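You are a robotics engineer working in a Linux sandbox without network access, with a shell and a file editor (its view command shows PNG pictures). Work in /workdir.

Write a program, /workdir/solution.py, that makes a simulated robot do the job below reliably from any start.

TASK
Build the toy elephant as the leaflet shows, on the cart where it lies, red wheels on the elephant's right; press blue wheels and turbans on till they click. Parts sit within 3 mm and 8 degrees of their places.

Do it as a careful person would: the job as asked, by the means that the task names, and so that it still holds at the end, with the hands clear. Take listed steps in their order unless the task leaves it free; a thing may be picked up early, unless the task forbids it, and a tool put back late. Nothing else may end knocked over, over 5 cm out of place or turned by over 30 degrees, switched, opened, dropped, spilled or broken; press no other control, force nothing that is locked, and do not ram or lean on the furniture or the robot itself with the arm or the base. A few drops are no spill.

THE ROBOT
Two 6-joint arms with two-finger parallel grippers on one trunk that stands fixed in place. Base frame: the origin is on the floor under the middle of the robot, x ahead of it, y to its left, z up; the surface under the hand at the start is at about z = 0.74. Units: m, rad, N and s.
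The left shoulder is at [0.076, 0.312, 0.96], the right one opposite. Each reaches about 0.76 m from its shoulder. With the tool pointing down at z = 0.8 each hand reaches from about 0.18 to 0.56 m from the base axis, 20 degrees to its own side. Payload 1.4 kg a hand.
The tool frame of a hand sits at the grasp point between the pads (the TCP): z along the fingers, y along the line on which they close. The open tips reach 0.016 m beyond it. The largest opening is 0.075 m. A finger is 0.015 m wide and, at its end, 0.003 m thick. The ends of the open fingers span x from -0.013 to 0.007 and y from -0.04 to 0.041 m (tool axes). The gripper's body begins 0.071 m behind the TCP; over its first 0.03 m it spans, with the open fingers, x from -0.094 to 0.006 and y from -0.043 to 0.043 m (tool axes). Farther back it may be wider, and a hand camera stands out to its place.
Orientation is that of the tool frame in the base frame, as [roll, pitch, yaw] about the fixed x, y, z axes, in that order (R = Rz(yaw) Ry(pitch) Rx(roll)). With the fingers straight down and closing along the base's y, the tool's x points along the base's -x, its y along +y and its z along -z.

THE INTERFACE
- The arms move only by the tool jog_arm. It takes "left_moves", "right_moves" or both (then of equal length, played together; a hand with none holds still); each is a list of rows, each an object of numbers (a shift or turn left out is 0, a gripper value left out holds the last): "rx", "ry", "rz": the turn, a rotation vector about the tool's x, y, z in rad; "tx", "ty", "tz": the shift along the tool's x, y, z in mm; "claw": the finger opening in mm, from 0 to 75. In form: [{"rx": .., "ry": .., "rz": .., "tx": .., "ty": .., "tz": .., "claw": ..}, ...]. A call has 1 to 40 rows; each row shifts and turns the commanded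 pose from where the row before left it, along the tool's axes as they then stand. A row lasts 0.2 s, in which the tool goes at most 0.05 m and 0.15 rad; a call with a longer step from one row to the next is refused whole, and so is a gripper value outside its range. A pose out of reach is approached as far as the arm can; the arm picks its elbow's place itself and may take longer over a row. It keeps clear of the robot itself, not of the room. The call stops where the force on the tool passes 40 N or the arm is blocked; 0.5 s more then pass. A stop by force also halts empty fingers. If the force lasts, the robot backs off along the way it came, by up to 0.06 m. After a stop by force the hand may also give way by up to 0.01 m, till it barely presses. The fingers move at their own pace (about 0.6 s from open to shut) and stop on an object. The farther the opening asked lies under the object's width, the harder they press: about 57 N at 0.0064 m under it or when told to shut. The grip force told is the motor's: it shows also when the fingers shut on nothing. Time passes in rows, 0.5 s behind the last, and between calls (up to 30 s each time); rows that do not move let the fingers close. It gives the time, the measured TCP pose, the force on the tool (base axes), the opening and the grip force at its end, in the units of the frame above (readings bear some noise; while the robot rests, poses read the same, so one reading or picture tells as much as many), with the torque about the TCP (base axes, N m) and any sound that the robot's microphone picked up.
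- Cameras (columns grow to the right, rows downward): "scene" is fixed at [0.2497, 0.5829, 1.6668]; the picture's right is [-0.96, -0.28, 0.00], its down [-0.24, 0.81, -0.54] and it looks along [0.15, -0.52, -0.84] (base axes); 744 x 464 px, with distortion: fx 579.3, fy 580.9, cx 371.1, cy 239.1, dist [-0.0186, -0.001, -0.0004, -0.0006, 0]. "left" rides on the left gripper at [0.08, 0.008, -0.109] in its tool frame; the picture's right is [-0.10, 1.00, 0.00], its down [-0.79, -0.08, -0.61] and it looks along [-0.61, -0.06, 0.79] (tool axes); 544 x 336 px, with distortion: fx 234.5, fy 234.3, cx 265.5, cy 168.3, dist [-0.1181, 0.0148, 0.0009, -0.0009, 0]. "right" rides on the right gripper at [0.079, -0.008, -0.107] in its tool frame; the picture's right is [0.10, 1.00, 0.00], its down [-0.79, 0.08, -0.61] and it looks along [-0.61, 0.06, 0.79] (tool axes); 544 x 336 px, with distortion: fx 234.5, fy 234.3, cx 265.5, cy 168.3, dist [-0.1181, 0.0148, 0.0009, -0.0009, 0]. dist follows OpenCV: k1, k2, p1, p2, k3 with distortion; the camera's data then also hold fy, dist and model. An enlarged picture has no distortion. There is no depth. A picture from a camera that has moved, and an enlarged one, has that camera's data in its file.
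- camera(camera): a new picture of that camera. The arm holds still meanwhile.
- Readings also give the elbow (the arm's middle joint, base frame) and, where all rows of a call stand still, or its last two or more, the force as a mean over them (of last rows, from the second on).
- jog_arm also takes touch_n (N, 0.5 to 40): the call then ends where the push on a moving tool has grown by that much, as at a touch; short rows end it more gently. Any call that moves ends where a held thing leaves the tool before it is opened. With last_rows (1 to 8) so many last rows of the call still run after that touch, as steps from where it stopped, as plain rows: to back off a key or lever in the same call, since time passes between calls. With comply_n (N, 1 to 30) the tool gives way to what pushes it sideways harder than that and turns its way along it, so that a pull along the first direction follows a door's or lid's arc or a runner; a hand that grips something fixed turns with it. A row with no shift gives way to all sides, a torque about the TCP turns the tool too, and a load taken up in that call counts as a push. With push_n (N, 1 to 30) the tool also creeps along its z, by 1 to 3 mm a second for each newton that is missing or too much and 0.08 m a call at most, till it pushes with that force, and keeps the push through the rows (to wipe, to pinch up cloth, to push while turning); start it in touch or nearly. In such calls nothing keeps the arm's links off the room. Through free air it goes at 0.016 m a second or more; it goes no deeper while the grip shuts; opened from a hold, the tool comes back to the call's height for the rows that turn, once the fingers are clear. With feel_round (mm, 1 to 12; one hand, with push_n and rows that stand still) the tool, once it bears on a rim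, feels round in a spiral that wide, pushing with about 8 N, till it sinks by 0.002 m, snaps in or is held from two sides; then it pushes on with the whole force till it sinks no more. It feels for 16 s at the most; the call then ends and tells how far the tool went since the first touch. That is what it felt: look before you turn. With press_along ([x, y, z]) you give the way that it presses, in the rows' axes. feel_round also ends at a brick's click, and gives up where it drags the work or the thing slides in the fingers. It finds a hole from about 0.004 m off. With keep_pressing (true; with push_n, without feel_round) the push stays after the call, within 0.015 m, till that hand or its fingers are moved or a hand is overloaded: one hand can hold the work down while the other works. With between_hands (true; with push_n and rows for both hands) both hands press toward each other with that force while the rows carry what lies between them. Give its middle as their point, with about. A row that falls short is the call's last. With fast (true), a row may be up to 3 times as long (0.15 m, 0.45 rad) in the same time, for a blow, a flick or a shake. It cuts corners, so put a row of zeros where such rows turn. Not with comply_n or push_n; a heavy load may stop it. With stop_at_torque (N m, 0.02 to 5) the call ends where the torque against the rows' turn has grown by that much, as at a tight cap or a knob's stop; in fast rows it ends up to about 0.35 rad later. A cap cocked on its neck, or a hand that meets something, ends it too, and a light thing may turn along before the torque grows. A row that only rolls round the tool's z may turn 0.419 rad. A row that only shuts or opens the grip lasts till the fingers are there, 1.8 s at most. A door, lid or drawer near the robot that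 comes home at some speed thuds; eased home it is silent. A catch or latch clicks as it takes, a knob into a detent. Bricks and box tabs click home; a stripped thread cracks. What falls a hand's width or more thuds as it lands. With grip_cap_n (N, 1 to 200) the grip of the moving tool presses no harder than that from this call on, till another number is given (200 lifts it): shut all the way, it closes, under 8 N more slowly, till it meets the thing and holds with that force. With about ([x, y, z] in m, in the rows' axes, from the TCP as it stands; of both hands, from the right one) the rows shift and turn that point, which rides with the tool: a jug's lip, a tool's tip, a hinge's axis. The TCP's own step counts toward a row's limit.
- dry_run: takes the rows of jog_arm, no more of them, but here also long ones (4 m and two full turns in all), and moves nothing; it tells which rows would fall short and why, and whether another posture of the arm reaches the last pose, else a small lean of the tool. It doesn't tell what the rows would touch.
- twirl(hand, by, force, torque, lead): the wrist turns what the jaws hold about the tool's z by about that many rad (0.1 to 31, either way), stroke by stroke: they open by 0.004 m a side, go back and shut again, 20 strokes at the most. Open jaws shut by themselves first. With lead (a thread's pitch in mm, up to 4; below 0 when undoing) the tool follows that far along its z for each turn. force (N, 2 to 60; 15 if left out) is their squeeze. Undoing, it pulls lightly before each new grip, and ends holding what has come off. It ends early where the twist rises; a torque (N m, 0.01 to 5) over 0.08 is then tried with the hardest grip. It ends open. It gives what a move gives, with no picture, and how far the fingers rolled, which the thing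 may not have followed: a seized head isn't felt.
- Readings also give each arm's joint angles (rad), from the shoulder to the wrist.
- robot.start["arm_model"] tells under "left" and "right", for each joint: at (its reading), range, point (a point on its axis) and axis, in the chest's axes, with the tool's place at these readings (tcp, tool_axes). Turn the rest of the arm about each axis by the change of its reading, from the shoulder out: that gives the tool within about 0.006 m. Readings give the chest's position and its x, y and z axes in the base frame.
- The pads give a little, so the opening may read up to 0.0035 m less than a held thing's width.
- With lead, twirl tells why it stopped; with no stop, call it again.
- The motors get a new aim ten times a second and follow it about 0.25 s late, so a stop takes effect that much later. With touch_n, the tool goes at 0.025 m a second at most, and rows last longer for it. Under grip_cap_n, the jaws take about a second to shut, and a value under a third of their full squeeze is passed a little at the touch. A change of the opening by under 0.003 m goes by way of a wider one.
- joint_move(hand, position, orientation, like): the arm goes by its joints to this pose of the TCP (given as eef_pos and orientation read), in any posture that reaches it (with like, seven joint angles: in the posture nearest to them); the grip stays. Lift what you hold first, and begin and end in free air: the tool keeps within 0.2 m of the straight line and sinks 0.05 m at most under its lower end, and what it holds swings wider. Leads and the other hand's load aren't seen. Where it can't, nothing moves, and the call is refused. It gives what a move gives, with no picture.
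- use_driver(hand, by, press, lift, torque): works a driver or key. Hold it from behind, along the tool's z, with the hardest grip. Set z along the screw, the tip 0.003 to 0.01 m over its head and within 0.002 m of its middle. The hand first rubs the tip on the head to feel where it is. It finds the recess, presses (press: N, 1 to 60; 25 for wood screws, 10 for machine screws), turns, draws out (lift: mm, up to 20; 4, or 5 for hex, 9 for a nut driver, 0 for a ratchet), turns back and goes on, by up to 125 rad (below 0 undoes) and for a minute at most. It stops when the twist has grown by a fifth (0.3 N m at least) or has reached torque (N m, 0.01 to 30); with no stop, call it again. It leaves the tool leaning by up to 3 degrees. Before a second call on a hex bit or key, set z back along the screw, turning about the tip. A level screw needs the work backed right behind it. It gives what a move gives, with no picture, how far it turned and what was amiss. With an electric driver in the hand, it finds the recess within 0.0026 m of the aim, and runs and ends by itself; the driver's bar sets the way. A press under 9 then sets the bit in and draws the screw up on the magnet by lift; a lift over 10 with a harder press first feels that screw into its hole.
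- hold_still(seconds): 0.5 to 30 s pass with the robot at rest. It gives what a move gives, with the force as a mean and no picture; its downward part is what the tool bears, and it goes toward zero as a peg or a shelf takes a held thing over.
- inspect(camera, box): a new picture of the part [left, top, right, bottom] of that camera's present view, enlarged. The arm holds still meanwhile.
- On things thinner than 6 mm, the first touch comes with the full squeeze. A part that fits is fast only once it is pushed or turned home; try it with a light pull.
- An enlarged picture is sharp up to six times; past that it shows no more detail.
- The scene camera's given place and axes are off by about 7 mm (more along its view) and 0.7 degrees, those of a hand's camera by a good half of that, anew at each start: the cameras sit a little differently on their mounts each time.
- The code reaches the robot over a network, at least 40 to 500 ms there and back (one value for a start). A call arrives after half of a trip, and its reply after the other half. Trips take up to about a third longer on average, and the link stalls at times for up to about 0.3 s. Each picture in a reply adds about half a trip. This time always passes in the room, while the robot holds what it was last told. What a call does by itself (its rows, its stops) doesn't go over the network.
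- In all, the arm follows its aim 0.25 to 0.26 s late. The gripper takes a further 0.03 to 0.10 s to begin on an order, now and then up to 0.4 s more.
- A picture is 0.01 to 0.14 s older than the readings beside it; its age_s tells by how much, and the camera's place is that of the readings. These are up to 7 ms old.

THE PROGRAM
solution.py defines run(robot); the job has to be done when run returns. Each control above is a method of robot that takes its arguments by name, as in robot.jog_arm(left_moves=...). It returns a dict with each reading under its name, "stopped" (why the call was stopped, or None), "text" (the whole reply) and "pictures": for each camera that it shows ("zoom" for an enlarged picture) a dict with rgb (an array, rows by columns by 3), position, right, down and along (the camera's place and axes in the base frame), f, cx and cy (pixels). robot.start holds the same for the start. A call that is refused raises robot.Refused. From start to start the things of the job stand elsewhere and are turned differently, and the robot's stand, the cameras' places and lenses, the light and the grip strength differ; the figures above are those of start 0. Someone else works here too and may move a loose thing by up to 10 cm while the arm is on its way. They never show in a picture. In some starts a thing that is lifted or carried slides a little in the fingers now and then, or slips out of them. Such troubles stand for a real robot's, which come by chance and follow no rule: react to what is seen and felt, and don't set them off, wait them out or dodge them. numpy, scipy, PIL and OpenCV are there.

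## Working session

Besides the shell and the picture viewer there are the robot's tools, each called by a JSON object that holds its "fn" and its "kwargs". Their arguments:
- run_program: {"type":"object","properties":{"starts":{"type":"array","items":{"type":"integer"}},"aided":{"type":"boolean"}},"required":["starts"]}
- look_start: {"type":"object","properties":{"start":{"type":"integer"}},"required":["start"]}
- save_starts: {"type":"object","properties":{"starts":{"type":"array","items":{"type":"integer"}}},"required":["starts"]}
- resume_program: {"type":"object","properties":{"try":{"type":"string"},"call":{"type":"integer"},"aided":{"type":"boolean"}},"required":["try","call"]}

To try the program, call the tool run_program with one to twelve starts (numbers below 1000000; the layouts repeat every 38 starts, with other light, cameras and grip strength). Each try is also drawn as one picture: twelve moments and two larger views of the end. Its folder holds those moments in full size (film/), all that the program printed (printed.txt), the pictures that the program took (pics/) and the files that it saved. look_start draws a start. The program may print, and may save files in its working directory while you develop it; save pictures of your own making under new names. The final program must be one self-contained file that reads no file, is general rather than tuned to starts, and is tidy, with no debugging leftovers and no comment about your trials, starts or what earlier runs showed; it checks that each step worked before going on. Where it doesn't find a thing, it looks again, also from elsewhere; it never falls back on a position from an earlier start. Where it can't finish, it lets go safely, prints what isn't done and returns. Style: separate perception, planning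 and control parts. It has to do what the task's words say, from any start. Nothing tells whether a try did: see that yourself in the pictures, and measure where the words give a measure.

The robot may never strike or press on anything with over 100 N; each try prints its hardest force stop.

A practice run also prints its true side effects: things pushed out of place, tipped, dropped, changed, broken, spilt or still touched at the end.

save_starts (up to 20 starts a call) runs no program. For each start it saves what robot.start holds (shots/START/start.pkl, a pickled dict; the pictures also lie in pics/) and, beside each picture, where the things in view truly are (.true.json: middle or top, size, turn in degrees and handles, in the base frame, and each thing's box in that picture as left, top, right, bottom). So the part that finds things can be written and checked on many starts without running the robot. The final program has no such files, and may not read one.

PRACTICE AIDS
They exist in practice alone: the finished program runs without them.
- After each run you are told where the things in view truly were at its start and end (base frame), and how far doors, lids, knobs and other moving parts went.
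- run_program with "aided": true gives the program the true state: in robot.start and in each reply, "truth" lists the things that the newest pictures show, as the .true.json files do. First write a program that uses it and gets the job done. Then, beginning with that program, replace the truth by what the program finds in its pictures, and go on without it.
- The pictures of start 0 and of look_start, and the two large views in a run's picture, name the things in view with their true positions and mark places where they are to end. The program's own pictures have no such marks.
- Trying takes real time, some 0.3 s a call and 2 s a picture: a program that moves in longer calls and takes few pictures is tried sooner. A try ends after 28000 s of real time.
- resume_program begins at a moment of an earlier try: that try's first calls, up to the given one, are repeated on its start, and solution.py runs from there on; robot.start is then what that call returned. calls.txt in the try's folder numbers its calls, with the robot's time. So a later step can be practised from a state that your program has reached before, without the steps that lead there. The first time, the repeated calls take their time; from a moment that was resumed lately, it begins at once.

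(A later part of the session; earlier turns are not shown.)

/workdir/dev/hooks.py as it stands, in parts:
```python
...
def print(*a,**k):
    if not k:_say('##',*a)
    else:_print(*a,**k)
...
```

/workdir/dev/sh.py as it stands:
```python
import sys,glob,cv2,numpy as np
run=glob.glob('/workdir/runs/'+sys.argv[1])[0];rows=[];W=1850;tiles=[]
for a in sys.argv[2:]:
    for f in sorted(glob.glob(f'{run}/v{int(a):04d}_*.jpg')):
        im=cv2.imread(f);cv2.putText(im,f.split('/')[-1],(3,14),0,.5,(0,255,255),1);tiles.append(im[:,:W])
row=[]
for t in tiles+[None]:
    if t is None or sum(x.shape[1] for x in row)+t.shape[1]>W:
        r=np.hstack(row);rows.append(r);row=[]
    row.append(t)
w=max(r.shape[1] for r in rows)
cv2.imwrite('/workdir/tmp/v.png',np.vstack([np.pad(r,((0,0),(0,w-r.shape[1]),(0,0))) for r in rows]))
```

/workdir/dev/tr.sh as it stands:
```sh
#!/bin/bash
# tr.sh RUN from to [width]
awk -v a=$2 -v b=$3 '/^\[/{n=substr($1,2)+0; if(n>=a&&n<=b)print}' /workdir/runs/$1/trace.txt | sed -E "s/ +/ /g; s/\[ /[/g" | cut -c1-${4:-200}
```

```bash
cd /workdir; dev/tr.sh 043_start31 310 530 200 | grep -v "turban\|guard\|elephant"; for r in runs/043_*; do echo $r; grep "take ears\|next_carry -> <ears" $r/trace.txt | head -4 | cut -c1-150; done
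```

```text
[310] ADVANCE ears t=453 real=857 cpu=91
[312] next_carry ears None .
[312] next_carry -> <ears 6.2 to ears>
[312] take ears <right c5.3 z[0.25, 0.62, -0.74] x[-0.1 -0.8 -0.7] at[629.6 -193.4 789.4] o25 askew>
[317] follow -> ears True r0.81x32 l0.55x34 r0.81x32 / r0.82x32 l0.62x28 r0.78x32 / r0.78x32 l0.61x29 r0.81x32 err sd[0.17, 0.33, 0.07]
[325] follow -> ears True r0.76x26 l0.75x32 / r0.76x25 l0.70x36 err sd[0.19, 0.42, 0.07]
[330] follow -> ears True r0.46x49 l0.28x34 / r0.54x42 l0.24x46 / l0.76x48 r0.46x39 err sd[0.29, 0.99, 0.5] inhand[17.6 1.3 54.8][-0.747, -0.001, -0.665] w7.6
[331] view -> left True [-87.4 152.2 175.3]
[335] follow -> ears True r0.54x34 l0.76x85 s0.67x57 l0.80x78 / r0.63x35 l0.77x76 s0.70x59 l0.80x71 / r0.60x34 l0.76x81 s0.73x60 l0.79x71 err sd[0.17, 0.31, 0.35] inhand[8.1 3.5 58.5][-0.69, -0.015, -
[335] bring <ears 6.2 to ears>
[337] route -> right [0. 0. 24.] [-0. -0. -0.]
[341] follow -> ears True r0.67x47 s0.48x93 / r0.74x42 s0.57x90 err sd[0.17, 0.34, 0.27] inhand[5.3 3.5 57.8][-0.651, 0.002, -0.759] w6.6
[342] view -> left True [-87.5 153. 176. ]
[346] follow -> ears True r0.73x53 l0.76x85 s0.65x24 l0.79x82 / r0.72x38 l0.49x82 s0.58x25 l0.61x79 / r0.58x48 l0.76x85 s0.67x23 l0.78x81 err sd[0.14, 0.26, 0.25] inhand[8.4 1.1 59.1][-0.697, 0.005, -
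[346] insert <right c0.7 z[0.07, 0.69, -0.72] x[-0.1 -0.7 -0.7] at[481.2 -7.9 888.7] o25> ears
[347] view -> left True [-174.5 61.9 118.5]
[349] follow -> ears True r0.64x50 l0.70x96 / r0.83x52 l0.72x94 / r0.84x44 l0.73x93 err sd[0.14, 0.19, 0.18] inhand[10.2 0.9 59.1][-0.711, 0.006, -0.704] w6.6
[351] settle -> None 58.5 d=58.4 lat[0.3 -0.1 0. ] F[2.2 0.9 0.9]
[353] settle -> None 53.5 d=53.4 lat[0.7 0.2 0. ] F[6.8 2.2 0.8]
[355] follow -> ears True r0.49x40 l0.65x100 / r0.78x44 l0.70x97 / r0.81x79 l0.66x98 err sd[0.16, 0.2, 0.19] inhand[10.4 0.9 59.1][-0.715, 0.016, -0.699] w6.6
[355] settle -> None 53.5 d=52.7 lat[-0.1 0.2 -0. ] F[6.8 2.2 0.8]
[357] follow -> ears True r0.43x41 l0.61x98 / r0.60x44 l0.63x97 / r0.67x46 l0.61x94 err sd[0.17, 0.21, 0.22] inhand[10.5 0.9 58.9][-0.714, 0.015, -0.699] w6.6
[357] settle -> None 52.0 d=52.6 lat[-0.1 -0. -0. ] F[6.8 2.2 0.8]
[362] stir -> None 0.0 d=24.1 lat[0.7 -0. 0. ] F[-2.3 0.3 0.1]
[362] feed -> False 0.0 d=24.1 lat[0.7 -0. 0. ] F[-2.3 0.3 0.1]
[364] settle -> None 58.5 d=58.3 lat[-0.4 -1. -0. ] F[-3.1 -0.9 -0.2]
[365] settle -> None 53.5 d=54.1 lat[0.1 -0.5 -0. ] F[1.7 1.1 0.3]
[367] follow -> ears True r0.57x45 l0.70x91 / r0.77x73 l0.73x94 / r0.78x38 l0.73x92 err sd[0.17, 0.2, 0.2] inhand[10.7 0.9 58.9][-0.717, 0.003, -0.697] w6.6
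[370] settle -> None 52.0 d=50.7 lat[0.4 -0.3 0. ] F[-1.5 -0.6 -0.8]
[375] stir -> None 1.0 d=24.0 lat[0.6 1.2 0. ] F[0.7 0.8 1.7]
[375] feed -> False 1.0 d=24.0 lat[0.6 1.2 0. ] F[0.7 0.8 1.7]
[377] view -> left True [-179.5 150.6 152.2]
[380] follow -> ears True r0.77x53 l0.68x95 s0.65x59 / r0.73x45 l0.70x96 s0.68x61 / r0.77x33 l0.71x96 s0.74x56 err sd[0.16, 0.25, 0.21] inhand[8.7 1.2 59.2][-0.703, 0.008, -0.711] w6.6
[381] settle -> None 58.5 d=59.6 lat[0.3 0.4 0. ] F[-6.7 -2.5 -2.4]
[382] settle -> None 53.5 d=52.0 lat[-0.2 -0.6 -0. ] F[-0.7 -0.4 0.3]
[385] follow -> ears True r0.59x60 l0.71x92 s0.72x68 / r0.64x43 l0.70x93 s0.73x71 / r0.60x36 l0.73x89 s0.73x66 err sd[0.17, 0.25, 0.25] inhand[9.2 1.2 59.2][-0.708, 0.003, -0.706] w6.6
[386] settle -> None 52.0 d=51.9 lat[-0. -0.2 -0. ] F[6.4 1.5 1. ]
[391] stir -> None 2.0 d=24.5 lat[0.6 1.1 0. ] F[0. 0.2 2.6]
[391] feed -> False 2.0 d=24.5 lat[0.6 1.1 0. ] F[0. 0.2 2.6]
[392] settle -> None 58.5 d=58.7 lat[0.3 -0.2 0. ] F[0.2 -0.5 -0.5]
[394] settle -> None 53.5 d=55.6 lat[0.3 0.8 0. ] F[-2.3 -0.7 -0.7]
[397] follow -> ears True r0.78x51 l0.74x96 s0.75x68 / r0.67x42 l0.72x98 s0.71x69 / r0.72x44 l0.72x98 s0.72x70 err sd[0.17, 0.25, 0.22] inhand[9.1 0.8 59.2][-0.704, 0.005, -0.711] w6.6
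[399] settle -> None 53.5 d=53.5 lat[-0.4 0.6 -0. ] F[0.3 0.9 -0.4]
[402] follow -> ears True r0.61x40 l0.70x95 s0.72x67 / r0.59x39 l0.73x93 s0.76x71 / r0.70x43 l0.71x91 s0.72x68 err sd[0.17, 0.25, 0.25] inhand[8.7 1.1 59.4][-0.7, 0.002, -0.714] w6.6
[406] settle -> None 52.0 d=52.6 lat[0.4 -0. 0. ] F[2.1 1.8 0.7]
[411] stir -> None 3.0 d=23.9 lat[1.2 -0.8 0. ] F[0.8 0.3 3.3]
[413] stir -> None 3.0 d=23.7 lat[1. 0.5 0. ] F[-0.6 -0.5 2.7]
[413] feed -> False 3.0 d=23.7 lat[1. 0.5 0. ] F[-0.6 -0.5 2.7]
[415] view -> left True [-250.3 -90.8 87.5]
[418] follow -> ears True r0.71x42 l0.61x79 s0.68x96 / r0.72x44 l0.61x81 s0.67x96 / r0.67x39 l0.62x83 s0.71x96 err sd[0.15, 0.18, 0.19] inhand[9.1 0.7 59.8][-0.683, -0.007, -0.73] w6.6
[419] settle -> None 58.5 d=59.3 lat[0.9 -1.1 0. ] F[-5.8 -1.9 -1.6]
[422] settle -> None 53.5 d=52.6 lat[0.5 0.1 0. ] F[1.5 0.6 -0.1]
[425] follow -> ears True r0.72x42 l0.62x75 s0.65x97 / r0.65x35 l0.61x74 s0.69x96 / r0.69x41 l0.61x76 s0.66x97 err sd[0.15, 0.18, 0.18] inhand[9. 0.8 59.8][-0.682, -0.005, -0.731] w6.6
[428] settle -> None 52.0 d=51.3 lat[-0.6 0.2 -0. ] F[0.6 0.3 1.5]
[433] stir -> None 4.0 d=22.5 lat[0.9 -0.5 0. ] F[-0.3 1. 2.8]
[435] stir -> None 4.0 d=22.1 lat[0.8 0.3 0. ] F[1.4 0.2 5.3]
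[435] feed -> False 4.0 d=22.1 lat[0.8 0.3 0. ] F[1.4 0.2 5.3]
[436] ## Setback at the ears: the ears doesn't go home
[438] put_back right
[441] follow -> ears True r0.67x42 l0.64x82 s0.65x96 / r0.72x32 l0.66x83 s0.70x96 / r0.62x38 l0.64x83 s0.71x96 / r0.68x45 l0.65x80 s0.71x97 err sd[0.15, 0.18, 0.18] inhand[8. 0.7 59.8][-0.668, -0.004,
[441] route -> right [0. 0. 0.] [-0. -0. -18.]
[453] ADVANCE ears t=706 real=1213 cpu=124
[455] follow -> parasol False s0.08x137 / s0.13x150 / s0.11x138 err sd[0.07, 0.07, 0.07]
[460] follow -> ears False s0.09x90 / s0.22x85 err sd[1.0, 1.0, 0.05]
[461] view -> right True [-29.8 -174.2 177.2]
[464] follow -> ears False r0.06x36 s0.05x91 r0.06x36 / r0.09x85 s0.12x90 r0.18x82 / s0.21x82 r0.03x53 r0.11x40 / r0.16x29 r0.09x42 s0.08x40 err sd[1.0, 1.0, 0.05]
[466] find -> ears True scene [634.2 -168.5 743.7] up0.00
[467] find -> parasol True scene [517.5 -171.9 776.2] up-0.63
[470] view -> right True [-31.2 -169.9 176.3]
[473] follow -> ears True r0.01x41 s0.78x63 r0.04x34 / r0.73x95 s0.79x106 r0.74x80 err sd[0.12, 0.16, 0.19]
[476] view -> right True [-29.1 -175.4 179.7]
[479] follow -> parasol True r0.85x147 s0.82x154 r0.75x98 / r0.87x143 s0.82x153 r0.77x99 err sd[0.11, 0.14, 0.12]
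[479] next_carry ears None .
[479] next_carry -> <ears 14.8 to [389. -205.1 743.6]>
[479] take ears <right c1.5 z[0.63, 0.01, -0.77] x[-0.8 -0. -0.6] at[630.9 -126.5 773.3] o47>
[484] follow -> ears True r0.83x109 s0.87x74 r0.85x108 / r0.83x109 s0.86x75 r0.86x108 / r0.83x108 s0.87x76 r0.85x108 err sd[0.15, 0.15, 0.12]
[490] follow -> ears True r0.74x96 s0.90x54 / r0.77x93 s0.89x54 err sd[0.17, 0.19, 0.12]
[491] ## Setback at the ears: the fingers don't close on the ears as they should
[497] ADVANCE ears t=758 real=1284 cpu=137
[502] next_carry ears None .
[502] next_carry -> <ears 14.9 to [556.7 -275.7 743.7]>
[502] take ears <right c1.6 z[0.49, 0.01, -0.87] x[-0.9 -0. -0.5] at[634.3 -185.6 774.1] o47>
[506] follow -> ears True r0.41x117 s0.45x112 r0.46x115 / r0.81x107 s0.79x109 r0.82x107 / r0.81x111 s0.78x113 r0.83x108 err sd[0.14, 0.15, 0.16]
[506] ## Setback at the ears: the ears isn't where it was
[511] ADVANCE ears t=780 real=1314 cpu=142
[516] next_carry ears None .
[516] next_carry -> <ears 15.0 to [556.7 -275.7 743.7]>
[516] take ears <right c1.4 z[0.62, 0.13, -0.77] x[-0.8 -0.2 -0.6] at[641.7 -182.7 773.2] o47>
[521] follow -> ears True r0.80x119 s0.80x108 r0.82x119 / r0.80x119 s0.78x109 r0.81x119 / r0.81x119 s0.80x110 r0.82x119 err sd[0.13, 0.14, 0.12]
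[527] follow -> ears True r0.74x106 s0.81x80 / r0.75x105 s0.82x81 err sd[0.14, 0.17, 0.11]
[528] ## Setback at the ears: the fingers don't close on the ears as they should
runs/043_start20
[338]  next_carry -> <ears 0.5 to ears>
[338] take ears <right c0.1 z[0.0, 0.35, -0.94] x[ 0.  -0.9 -0.3] at[ 530.4 -246.7  785.1] o25>
runs/043_start21
[453]  next_carry -> <ears 5.0 to ears>
[453] take ears <right c3.9 z[-0.03, 0.87, -0.5] x[ 0.1 -0.5 -0.9] at[583.5 -46.5 789.2] o25 askew>
runs/043_start23
[404]  next_carry -> <ears 6.6 to ears>
[404] take ears <right c5.3 z[0.18, 0.85, -0.49] x[ 0.  -0.5 -0.9] at[635.8 -98.6 787.7] o25 askew>
runs/043_start24
[312]  next_carry -> <ears 5.8 to ears>
[312] take ears <right c4.5 z[0.17, 0.85, -0.49] x[ 0.  -0.5 -0.9] at[ 623.9 -139.2  787.9] o25 askew>
runs/043_start25
[320]  next_carry -> <ears 5.6 to ears>
[320] take ears <right c4.3 z[0.17, 0.86, -0.49] x[ 0.  -0.5 -0.9] at[633.2 -90.7 787.4] o25 askew>
runs/043_start29
[331]  next_carry -> <ears 3.2 to ears>
[331] take ears <right c2.0 z[0.0, 0.77, -0.64] x[ 0.  -0.6 -0.8] at[577.  -41.2 788.5] o25>
runs/043_start30
[327]  next_carry -> <ears 6.5 to ears>
[327] take ears <right c5.4 z[0.26, 0.74, -0.62] x[-0.  -0.6 -0.8] at[ 624.2 -192.6  788.1] o25 askew>
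runs/043_start31
[312]  next_carry -> <ears 6.2 to ears>
[312] take ears <right c5.3 z[0.25, 0.62, -0.74] x[-0.1 -0.8 -0.7] at[ 629.6 -193.4  789.4] o25 askew>
[479]  next_carry -> <ears 14.8 to [ 389.  -205.1  743.6]>
[479] take ears <right c1.5 z[0.63, 0.01, -0.77] x[-0.8 -0.  -0.6] at[ 630.9 -126.5  773.3] o47>
runs/043_start32
[331]  next_carry -> <ears 21.7 to [676.  -22.8 793.1]>
[331] take ears <right c8.8 z[0.74, 0.67, -0.13] x[ 0.7 -0.7 -0.1] at[ 671.1 -217.3  782.8] o33 askew>
[370]  next_carry -> <ears 2.7 to ears>
[370] take ears <left c1.6 z[0.61, -0.61, -0.5] x[-0.4  0.4 -0.9] at[647.2   6.9 830.6] o17>
runs/043_start35
[341]  next_carry -> <ears 5.6 to ears>
[341] take ears <right c4.3 z[0.18, 0.85, -0.49] x[ 0.  -0.5 -0.9] at[630.4 -99.4 787.5] o25 askew>
runs/043_start37
[276]  next_carry -> <ears 1.2 to ears>
[276] take ears <right c0.4 z[-0.0, 0.65, -0.76] x[ 0.  -0.8 -0.6] at[527.3 -87.1 789.7] o25>
runs/043_start74
[420]  next_carry -> <ears 6.5 to ears>
[420] take ears <right c4.7 z[0.18, 0.85, -0.49] x[ 0.  -0.5 -0.9] at[628.9 -56.9 784.7] o25 askew>
```

```bash
cd /workdir; python dev/sh.py 043_start31 335 357 385 425; ls runs/043_start31/pics | sed -n 1,400p | tr '\n' ' ' | cut -c1-100; sed -n 356,366p runs/043_start31/calls.txt | cut -c1-200
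```

```text
000_left.json 000_left.png 000_right.json 000_right.png 000_scene.json 000_scene.png 004_scene.json 
356 538.4 s inspect
357 538.4 s inspect
358 540.6 s jog_arm
359 541.7 s jog_arm
360 543.7 s jog_arm
361 545.7 s jog_arm
362 551.1 s jog_arm
363 554.0 s jog_arm
364 554.8 s jog_arm
365 555.8 s jog_arm
366 555.8 s inspect
```

View /workdir/tmp/v.png

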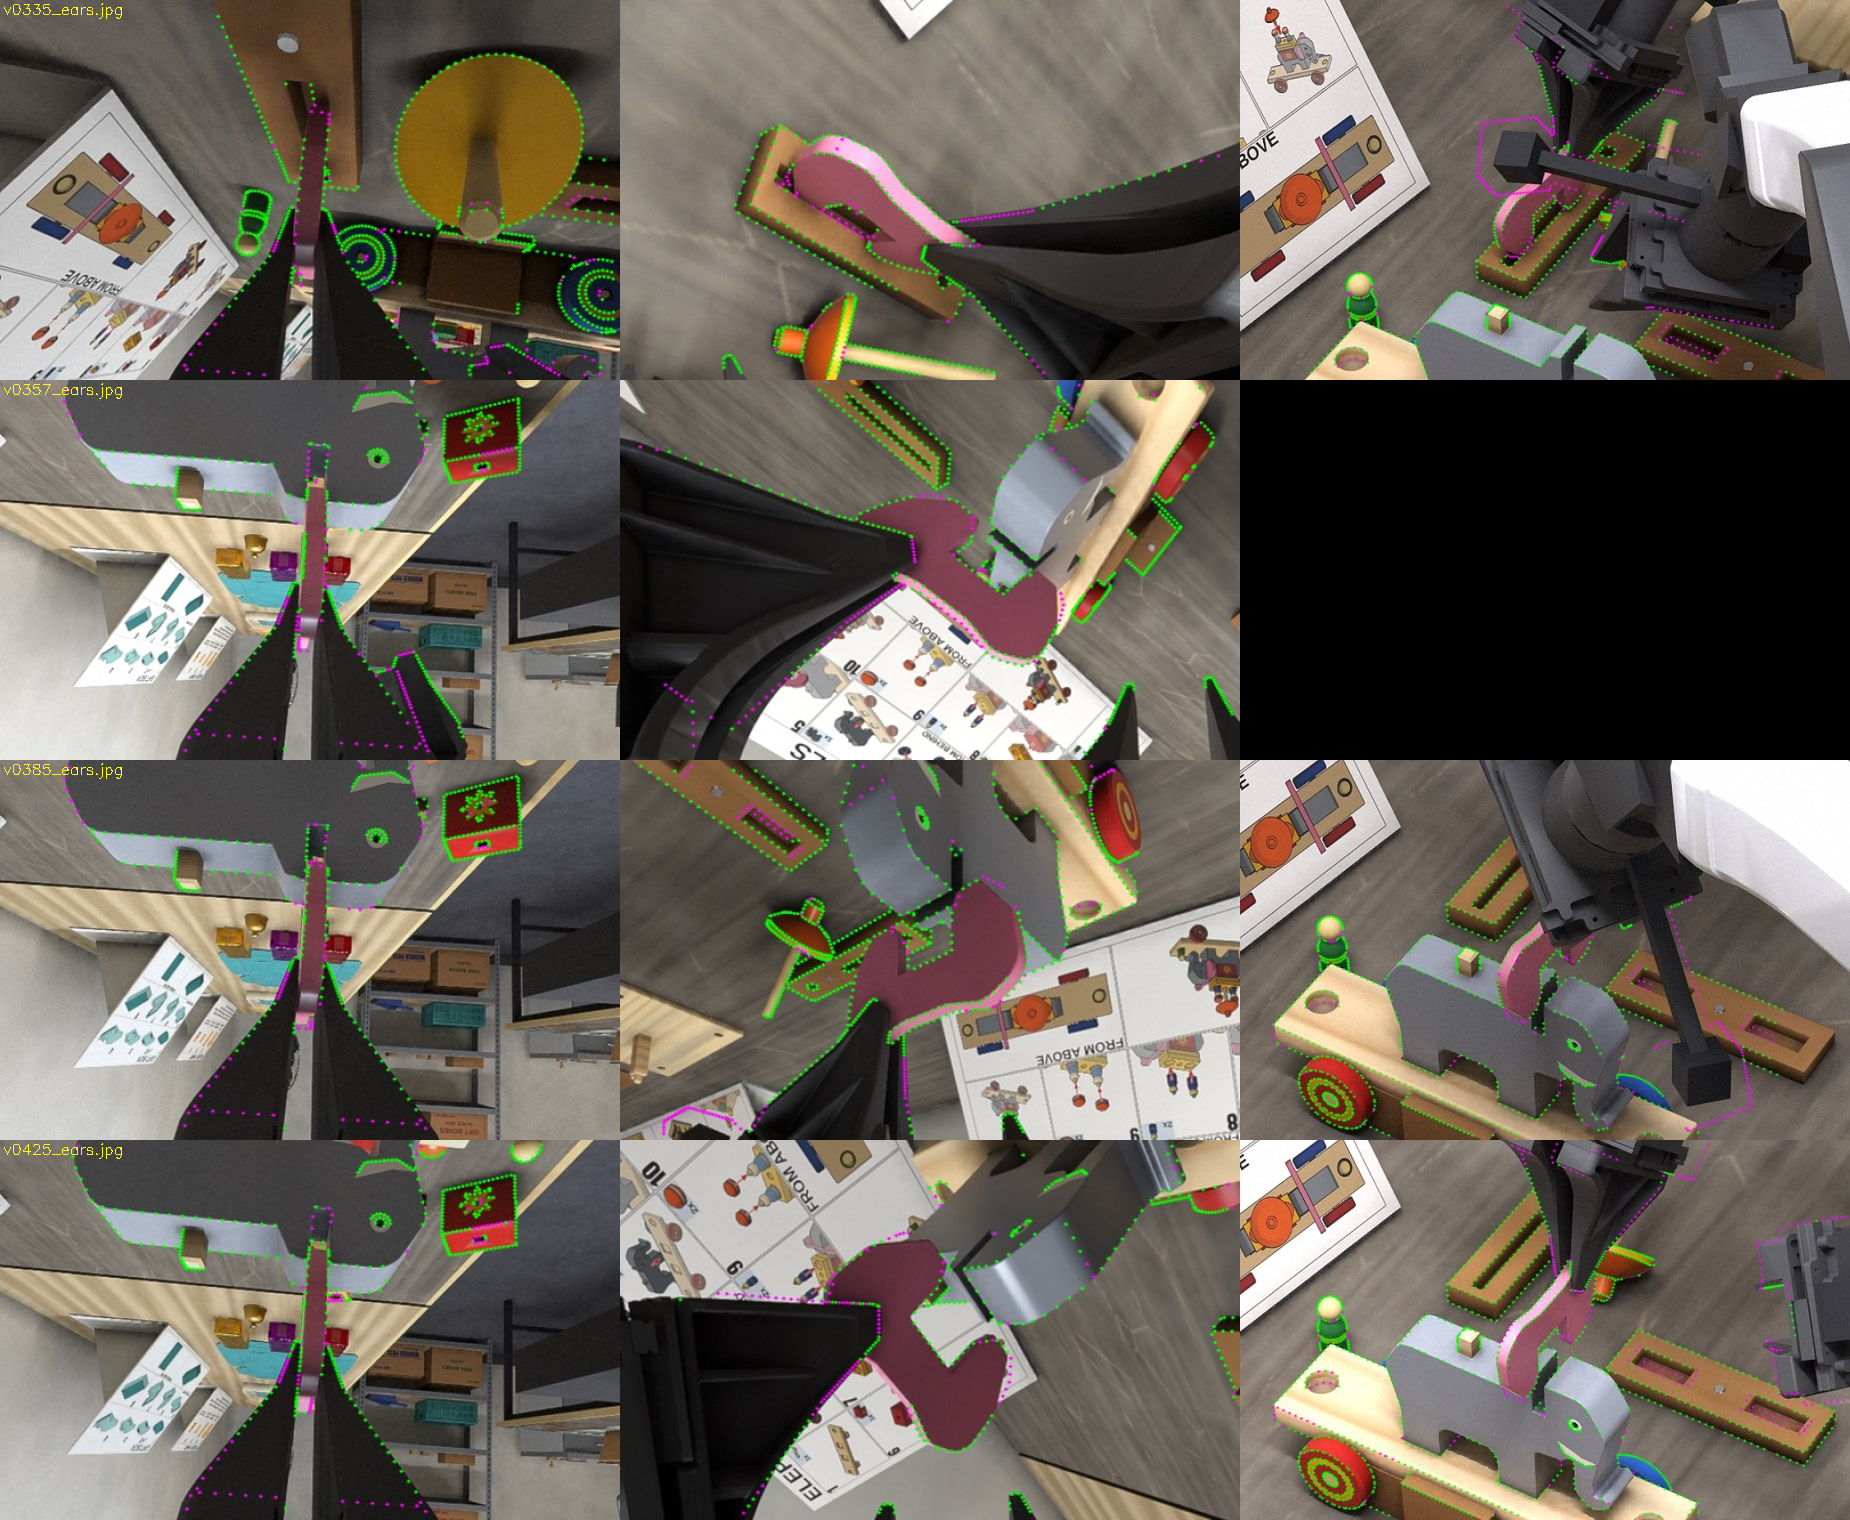

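```bash
cd /workdir; ls runs/043_start31/pics | grep -E "^(35[4-7]|38[3-5]|42[3-5])"; python - <<'E'
import cv2,glob,numpy as np
fs=[f for n in (356,357,383,384,385,424) for f in glob.glob(f'/workdir/runs/043_start31/pics/{n}_*.png')]
print(fs)
ims=[cv2.resize(cv2.imread(f),(930,575)) for f in fs]
while len(ims)%2:ims.append(ims[0]*0)
cv2.imwrite('/workdir/tmp/v.png',np.vstack([np.hstack(ims[i:i+2]) for i in range(0,len(ims),2)]))
E
grep -h -A14 "insert .* ears" runs/04[013]_*/trace.txt | grep -c stir; for r in runs/039_* runs/04[013]_*; do echo $r $(awk '/ADVANCE ears/{f=1} /ADVANCE saddle/{f=0} f&&/stir|feed/{print $2,$4,$6}' $r/trace.txt | tr '\n' ' ' | cut -c1-170) $(grep -m1 "take ears" $r/trace.txt | grep -o askew); done
```

```text
383_left.json
383_left.png
385_zoom.json
385_zoom.png
423_zoom.json
423_zoom.png
424_zoom.json
424_zoom.png
['/workdir/runs/043_start31/pics/383_left.png', '/workdir/runs/043_start31/pics/385_zoom.png', '/workdir/runs/043_start31/pics/424_zoom.png']
27
runs/039_start242 stir None d=23.9 feed False d=23.9 stir None d=23.6 feed False d=23.6 stir None d=33.3 stir None d=23.3 feed False d=23.3 feed True d=0.2 askew
runs/039_start243 stir None d=23.7 feed False d=23.7 stir None d=23.7 feed False d=23.7 feed True d=0.1
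runs/039_start245 feed True d=0.1 askew
runs/039_start246 feed True d=0.3
runs/039_start266 feed True d=0.2
runs/039_start267 stir None d=14.1 feed True d=0.6 askew
runs/039_start268 feed True d=0.6
runs/039_start269 stir None d=43.6 stir None d=18.3 stir None d=0.1 feed True d=0.1
runs/039_start270 feed True d=0.1 askew
runs/039_start272 feed True d=-0.1
runs/039_start273 feed True d=-0.1
runs/039_start274 stir None d=23.7 feed False d=23.7 stir None d=23.4 feed False d=23.4 feed True d=-0.1
runs/040_start271 feed True d=-0.0
runs/040_start275 stir None d=19.3 feed True d=0.0
runs/040_start276 feed True d=0.1
runs/040_start277 feed True d=0.5
runs/040_start278 stir None d=24.4 feed False d=24.4 stir None d=43.9 feed True d=0.4
runs/040_start279 feed True d=0.0
runs/040_start280 stir None d=23.7 feed False d=23.7 feed True d=0.1 askew
runs/040_start281 stir None d=23.9 feed False d=23.9 stir None d=24.1 feed False d=24.1 feed True d=0.7
runs/040_start282 stir None d=41.3 feed True d=-0.1
runs/040_start283 stir None d=24.0 feed False d=24.0 stir None d=24.1 feed False d=24.1 stir None d=23.7 feed False d=23.7 feed True d=0.9 askew
runs/040_start284 stir None d=24.1 feed False d=24.1 stir None d=23.9 feed False d=23.9 feed True d=0.1
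runs/040_start308 stir None d=13.9 feed True d=1.2 askew
runs/041_start285 feed True d=0.5
runs/041_start304 stir None d=24.0 feed False d=24.0 stir None d=23.9 feed False d=23.9 stir None d=23.6 feed False d=23.6 stir None d=38.6 stir None d=23.6 feed False d=23.6 feed True d=0
runs/041_start305 feed True d=0.4 askew
runs/041_start306 stir None d=23.9 feed False d=23.9 feed True d=0.1
runs/041_start307 stir None d=37.2 stir None d=-0.5 feed True d=-0.5
runs/041_start311 feed True d=0.5
runs/041_start32
runs/041_start33 stir None d=44.5 feed True d=0.5
runs/041_start34 feed True d=0.1 askew
runs/041_start35 feed True d=-0.2 askew
runs/041_start36 feed True d=0.6 askew
runs/041_start37 feed True d=0.8
runs/043_start20 feed True d=-0.3
runs/043_start21 stir None d=23.9 feed False d=23.9 feed True d=-0.5 askew
runs/043_start23 stir None d=37.3 stir None d=7.8 stir None d=0.5 feed True d=0.5 askew
runs/043_start24 stir None d=23.5 feed False d=23.5 feed True d=-0.4 askew
runs/043_start25 stir None d=23.8 feed False d=23.8 stir None d=23.6 feed False d=23.6 feed True d=0.5 askew
runs/043_start29 feed True d=-0.2
runs/043_start30 stir None d=9.8 feed True d=0.0 askew
runs/043_start31 stir None d=24.1 feed False d=24.1 stir None d=24.0 feed False d=24.0 stir None d=24.5 feed False d=24.5 stir None d=23.9 stir None d=23.7 feed False d=23.7 stir None d=2 askew
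runs/043_start32 feed True d=-0.1 askew
runs/043_start35 feed True d=-0.7 askew
runs/043_start37 feed True d=0.3
runs/043_start74 stir None d=25.3 feed False d=25.3 stir None d=24.8 feed False d=24.8 stir None d=23.5 feed False d=23.5 stir None d=23.6 feed False d=23.6 feed True d=0.1 askew
```

View /workdir/tmp/v.png

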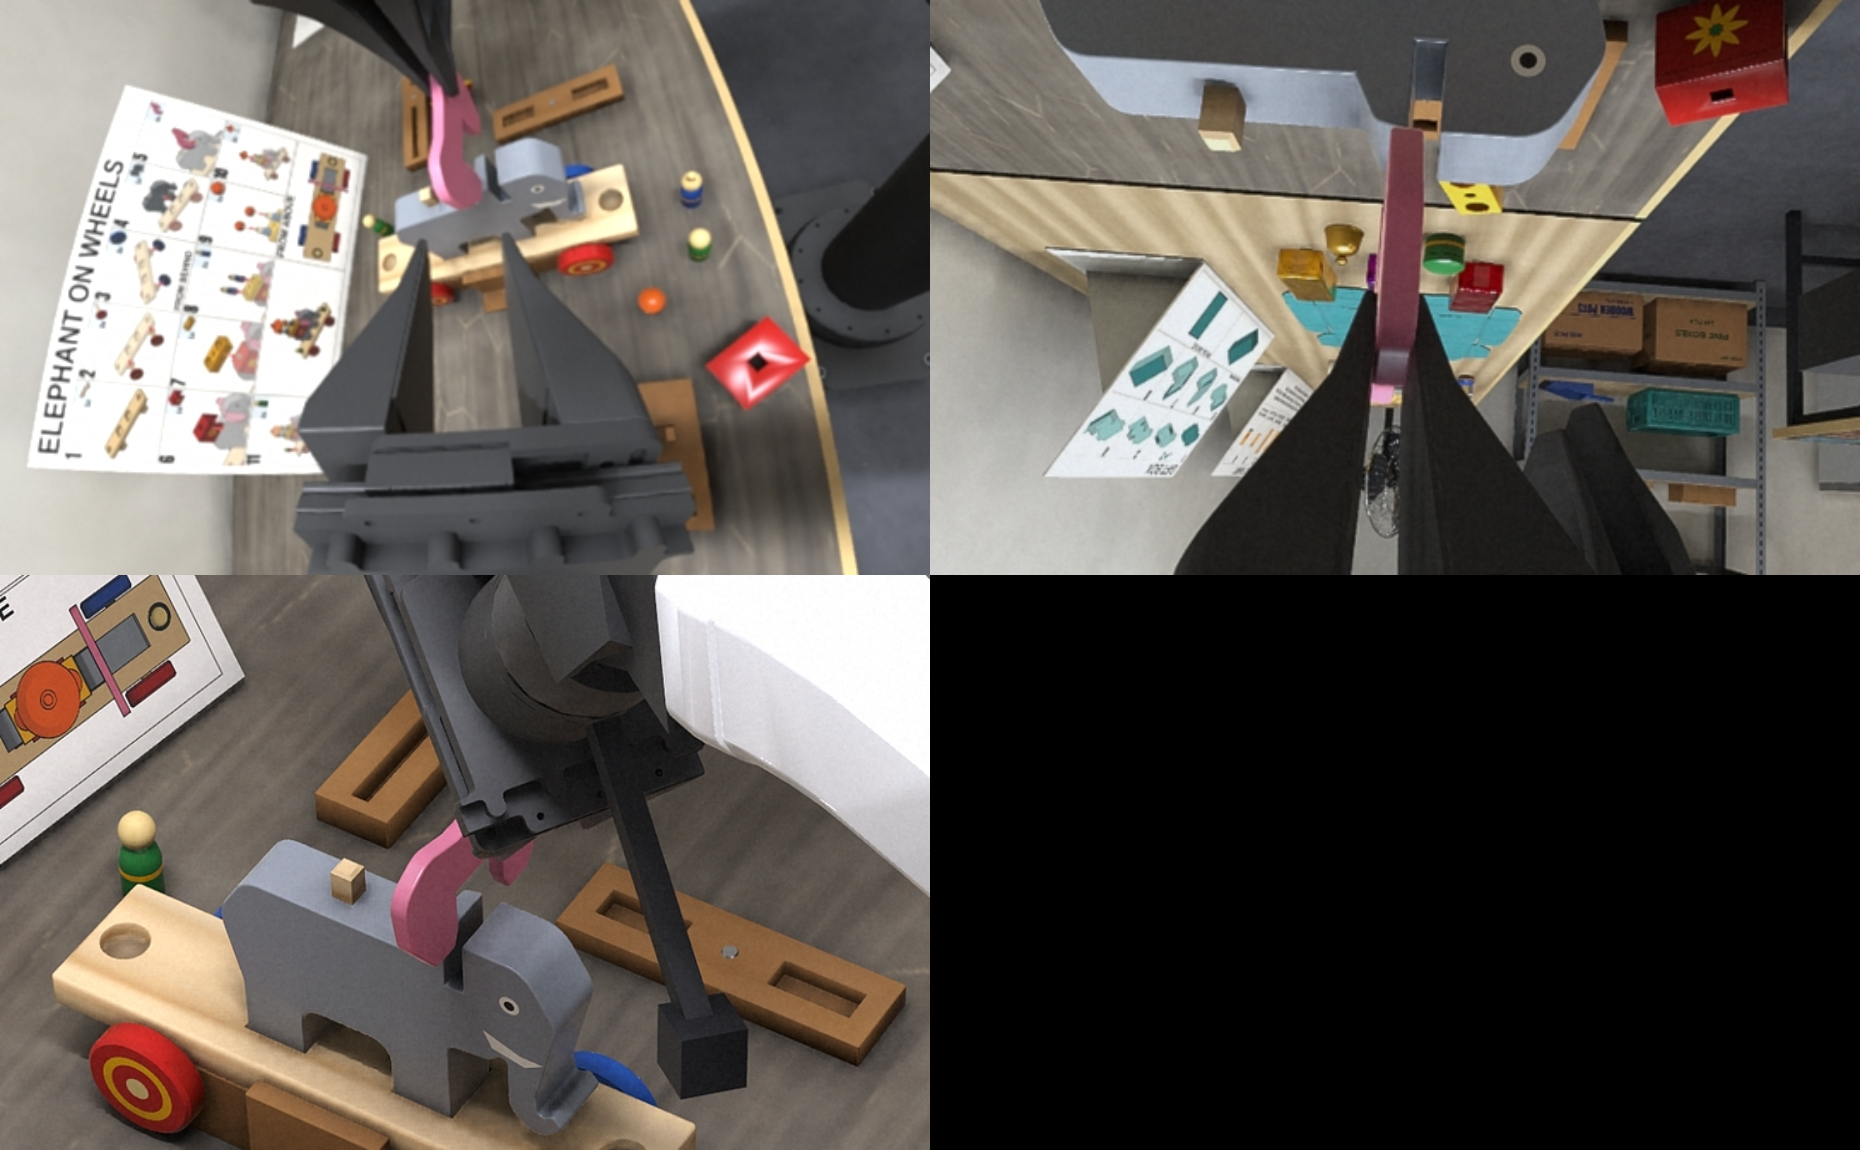

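```bash
cd /workdir; for r in runs/039_* runs/04[013]_*; do echo $r $(awk '/ADVANCE ears/{f=1} /ADVANCE saddle/{f=0} f&&/feed/' $r/trace.txt | sed -E 's/ +/ /g; s/.*feed -> //; s/F\[.*//' | tr '\n' ' ' | cut -c1-220); done | grep False; cat dev/hooks.py | head -120; ls runs/043_start31/snap | head -30
```

```text
runs/039_start242 False 0.0 d=23.9 lat[0.4 0.9 0. ] False 1.0 d=23.6 lat[1.7 0.3 0. ] False 2.0 d=23.3 lat[-2.3 0.6 -0. ] True 3.0 d=0.2 lat[-0.1 0.2 0. ]
runs/039_start243 False 0.0 d=23.7 lat[-0.8 -0.2 -0. ] False 1.0 d=23.7 lat[-1.2 0.6 -0. ] True 2.0 d=0.1 lat[-0.9 -0.8 -0. ]
runs/039_start274 False 0.0 d=23.7 lat[-0.5 0.5 -0. ] False 1.0 d=23.4 lat[-1.2 0.9 -0. ] True 2.0 d=-0.1 lat[-0.4 -0.1 -0. ]
runs/040_start278 False 0.0 d=24.4 lat[-0.7 0.2 -0. ] True 1.0 d=0.4 lat[ 0.6 -0.4 0. ]
runs/040_start280 False 0.0 d=23.7 lat[ 1.2 -0.9 0. ] True 1.0 d=0.1 lat[ 0. 0.6 -0. ]
runs/040_start281 False 0.0 d=23.9 lat[-0.7 0.7 -0. ] False 1.0 d=24.1 lat[ 2.9 -0.7 0. ] True 2.0 d=0.7 lat[ 0.3 -0.1 0. ]
runs/040_start283 False 0.0 d=24.0 lat[-0.6 1.1 -0. ] False 1.0 d=24.1 lat[ 0.6 1.4 -0. ] False 2.0 d=23.7 lat[ 0.7 0.9 -0. ] True 3.0 d=0.9 lat[-0.6 0.8 -0. ]
runs/040_start284 False 0.0 d=24.1 lat[0.8 1. 0. ] False 1.0 d=23.9 lat[ 0.3 1.9 -0. ] True 2.0 d=0.1 lat[-0.5 0. -0. ]
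runs/041_start304 False 0.0 d=24.0 lat[-0.9 0.8 0. ] False 1.0 d=23.9 lat[0.8 0.2 0. ] False 2.0 d=23.6 lat[-1.2 0.7 -0. ] False 3.0 d=23.6 lat[0. 0.9 0. ] True 4.0 d=0.6 lat[ 0.1 -0. 0. ]
runs/041_start306 False 0.0 d=23.9 lat[ 0.2 0.4 -0. ] True 1.0 d=0.1 lat[-0.6 0.7 -0. ]
runs/043_start21 False 0.0 d=23.9 lat[1.5 0.1 0. ] True 1.0 d=-0.5 lat[-0.1 0.2 -0. ]
runs/043_start24 False 0.0 d=23.5 lat[-0.1 1.5 0. ] True 1.0 d=-0.4 lat[-0.2 0. 0. ]
runs/043_start25 False 0.0 d=23.8 lat[0.6 0.5 0. ] False 1.0 d=23.6 lat[-1.8 1. -0. ] True 2.0 d=0.5 lat[-0.4 0.7 -0. ]
runs/043_start31 False 0.0 d=24.1 lat[ 0.7 -0. 0. ] False 1.0 d=24.0 lat[0.6 1.2 0. ] False 2.0 d=24.5 lat[0.6 1.1 0. ] False 3.0 d=23.7 lat[1. 0.5 0. ] False 4.0 d=22.1 lat[0.8 0.3 0. ]
runs/043_start74 False 0.0 d=25.3 lat[-0.7 1.4 0. ] False 1.0 d=24.8 lat[-0.7 1.8 0. ] False 2.0 d=23.5 lat[1.2 0.2 0. ] False 3.0 d=23.6 lat[0.2 1.3 0. ] True 4.0 d=0.1 lat[ 0.3 -0.2 0. ]

import time as _time, traceback as _tb, functools as _ft
np.set_printoptions(precision=1, suppress=True, linewidth=200)
class _G: depth=0; calls=0; t=0; truth=[]; n=0; b=None; t0=_time.time(); pics=True; last=None
_G.out=open('trace.txt','w')
def _say(*a): print(f'[{_G.calls}]'+' '*_G.depth,*a,flush=True,file=_G.out)
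_print=print
def print(*a,**k):
    if not k:_say('##',*a)
    else:_print(*a,**k)
def _name(a):
    if isinstance(a,Part): return a.kind.name
    if isinstance(a,(Hand,Site,Camera)): return a.name
    if isinstance(a,Stance): return f'<{a.hand.name} c{a.cost:.1f} z{a.tool[:3,2].round(2).tolist()} x{a.tool[:3,0]} at{a.tool[:3,3]} o{a.opening:.0f}{" askew"*int(a.askew)}>'
    if isinstance(a,Transfer): return f'<{a.part.kind.name} {a.cost:.1f} to {a.place.site.name if a.place.site else a.place.T[:3,3]}>'
    if isinstance(a,(bool,np.bool_,int,float,type(None))): return f'{a:.1f}' if isinstance(a,float) else str(a)
    return '.'
def _trace(cls,name,after=None,before=True):
    f=getattr(cls,name)
    def g(self,*a,**k):
        if before:_say(name,*map(_name,a))
        _G.depth+=1
        try:r=f(self,*a,**k)
        finally:_G.depth-=1
        if after:
            s=after(self,r,*a)
            if s is not None:_say(f' {name} ->',s)
        return r
    setattr(cls,name,g)
_TN={'axle':'axle','wheel':'blue wheel','elephant':'wooden elephant'}
def _err(p):
    c=[np.array(t['centre'])*1e3 for t in _G.truth if 'centre' in t and t['name'].endswith(_TN.get(p.kind.name,p.kind.name))]
    return min((p.centre-x for x in c),key=norm) if c else ''
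def _sheet(tag,w,pictures):
    if not _G.pics or not pictures:return
    views=w.belief.predict(pictures,w.present(),w.things()+[f for h in w.hands.values() for f in (h,*h.fingers)],np.zeros(len(w.belief.P)));ims=[]
    for pic in pictures:
        im=np.clip(pic.rgb,0,255).astype(np.uint8).copy()
        for f,o,J in views:
            if o.picture is pic:
                o.search(3);o.evidence(np.zeros(6),0)
                for u,k in zip(o.pixels,o.weights):cv2.circle(im,tuple(int(v) for v in np.round(u*16)),14,(0,255,0) if k>.5 else (255,0,255),-1,cv2.LINE_AA,4)
        ims.append(cv2.resize(im,(im.shape[1]*380//im.shape[0],380),interpolation=cv2.INTER_AREA))
    _G.n+=1;cv2.imwrite(f'v{_G.calls:04d}_{tag}.jpg',np.hstack(ims)[...,::-1],[1,88])
_fit=World.fit
def _fit2(self,*a,**k):
    _G.last=_fit(self,*a,**k);_G.fits.append(_G.last);del _G.fits[:-8];return _G.last
_G.fits=[];World.fit=_fit2
def _followed(w,r,p,pics,*a):
    _sheet(p.kind.name,w,pics)
    d=np.sqrt(np.abs(np.diag(w.belief.doubt(p,w.bench))))
    return f"{p.kind.name} {r} "+' / '.join(' '.join(f'{o.picture.mount.name[0]}{o.support:.2f}x{len(o.points)}' for o in f.outlines(p)) for f in _G.fits)+f' err{_err(p)} sd{d[:3].round(2).tolist()}'+(f' inhand{p.T[:3,3]}{p.T[:3,2].round(3).tolist()} w{p.parent.opening:.1f}' if isinstance(p.parent,Hand) else '')
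def _observed(w,r,pics):
    _sheet('obs',w,pics);return f'{pics[0].mount.name} {r.support(*w.things()):.2f}x{r.count(*w.things())} cart{_err(w.cart)}'
def _state(i,r,*a):
    m=i.miss();return f'{_name(r)} {a[0]:.1f} d={i.distance():.1f} lat{m-i.way*(m@i.way)} F{np.array(_G.reply[i.hand.name+"_contact_force"])}'
_follow=World.follow
def _follow2(w,p,pics,strays,guesses=(),**k):
    _G.fits.clear()
    if pics:_dump(f's{_G.calls:04d}',dict(world=get_state(w),part=w.belief.members.index(p),calls=[q.call for q in pics],strays=strays,guesses=guesses,truth=_G.truth))
    return _follow(w,p,pics,strays,guesses,**k)
World.follow=_follow2
_pinit=Picture.__init__
def _pinit2(s,*a):_pinit(s,*a);s.call=_G.calls
Picture.__init__=_pinit2
def _dump(n,d):
    import gzip,os
    os.makedirs('snap',exist_ok=True);_pk.dump(d,gzip.open(f'snap/{n}.gz','wb',1))
_advance=Builder.advance
def _advance2(b,site):
    _dump(f'a{_G.calls:04d}',dict(world=get_state(b.world),arms={h.name:{k:v for k,v in vars(a).items() if isinstance(v,np.ndarray)} for h,a in b.drive.arms.items()}))
    _say('ADVANCE',site.name,f't={_G.reply["t"]:.0f} real={_time.time()-_G.t0:.0f} cpu={_time.process_time():.0f}');return _advance(b,site)
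Builder.advance=_advance2
_trace(World,'follow',_followed,False);_trace(World,'observe',_observed,False)
_trace(World,'find',lambda w,r,p,pic,*a:f'{p.kind.name} {r} {pic.mount.name} {_err(p) if r else ""} {p.centre if r else ""} up{p.pose[2,2]:.2f}',False)
_trace(World,'align',lambda w,r,fr,pic:f'{r} {pic.mount.name} {pic.mount.T[:3,3]} leaflet {w.leaflet.T[:3,3]}',False)
_trace(Planner,'next_carry',lambda s,r,*a:_name(r))
_trace(Planner,'route',lambda s,r,h,*a:(f'{h.name} {r.leaving} {r.arriving}' if r.leaving.any() or r.arriving.any() else None) if r else 'NO PATH',False)
_trace(Lookout,'view',lambda s,r,h,p,*a:f'{h.name} {r} {h.camera.pose[:3,3]-p}',False)
for _n in ('take','bring','set_down','insert','back'):_trace(Fitter,_n)
for _n in ('settle','feed','stir','lean'):_trace(Insertion,_n,_state,False)
def _sits(b,r,site):
    if p:=b.world.part_at(site):
        m=gap(p.pose,p.kind.nearest(b.world.goal(site),p.pose));return f'{site.name} {b.misfit(site):.2f} {m[:3]} {m[3:]/DEG}'
    return 'LOST'
_trace(Builder,'inspect',_sits,False);_trace(Fitter,'put_back')
class _Spy(Logged):
    def _w(s,n,kw,r):
        Logged._w(s,n,kw,r);_G.calls+=n!='start'
        if r.get('truth') and (n in('camera','inspect')):_G.truth=r['truth']+[t for t in _G.truth if t['name'] not in {u['name'] for u in r['truth']}]
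        if 't' in r:_G.reply=r
        for l in r['text'].split('\n'):
            if not l.startswith(('left_','right_','t:','chest','truth','taken','left joints','right joints')) and 'of its own' not in l:_say('!!',l[:300])
_run=run
def run(robot):
    try:_run(_Spy(robot))
    except Exception:_say('EXC',_tb.format_exc()[-500:])
    _print(*[l for l in open('trace.txt') if '##' in l or 'EXC' in l][-6:],end='',sep='');_say('END robot time',_G.reply['t'],'cpu',round(_time.process_time()))
_fa=World.find_anyhow
def _fa2(w,p,spot):
    _dump(f'h{_G.calls:04d}',dict(world=get_state(w),part=w.belief.members.index(p),spot=spot,truth=_G.truth));_G.fits.clear();c=_G.calls;r=_fa(w,p,spot)
    _say(' anyhow',c,p.kind.name,r,spot,' / '.join(' '.join(f'{o.picture.mount.name[0]}{o.support:.2f}x{len(o.points)}' for o in f.outlines(p)) for f in sorted(_G.fits,key=lambda f:-f.accord(p))[:2]),_err(p) if r else '',f'up{p.pose[2,:3].round(2).tolist()}');return r
World.find_anyhow=_fa2
_sg=World.sightings
def _sg2(w,k,point):
    _dump(f'g{_G.calls:04d}',dict(world=get_state(w),kind=k.name,point=point,truth=_G.truth));_say(' sightings',k.name);return _sg(w,k,point)
World.sightings=_sg2
a0029.gz
a0081.gz
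a0112.gz
a0172.gz
a0223.gz
a0270.gz
a0310.gz
a0453.gz
a0497.gz
a0511.gz
a0533.gz
a0560.gz
a0580.gz
a0604.gz
a0611.gz
s0031.gz
s0032.gz
s0033.gz
s0035.gz
s0041.gz
s0046.gz
s0051.gz
s0055.gz
s0059.gz
s0075.gz
s0081.gz
s0085.gz
s0090.gz
s0094.gz
s0098.gz
```

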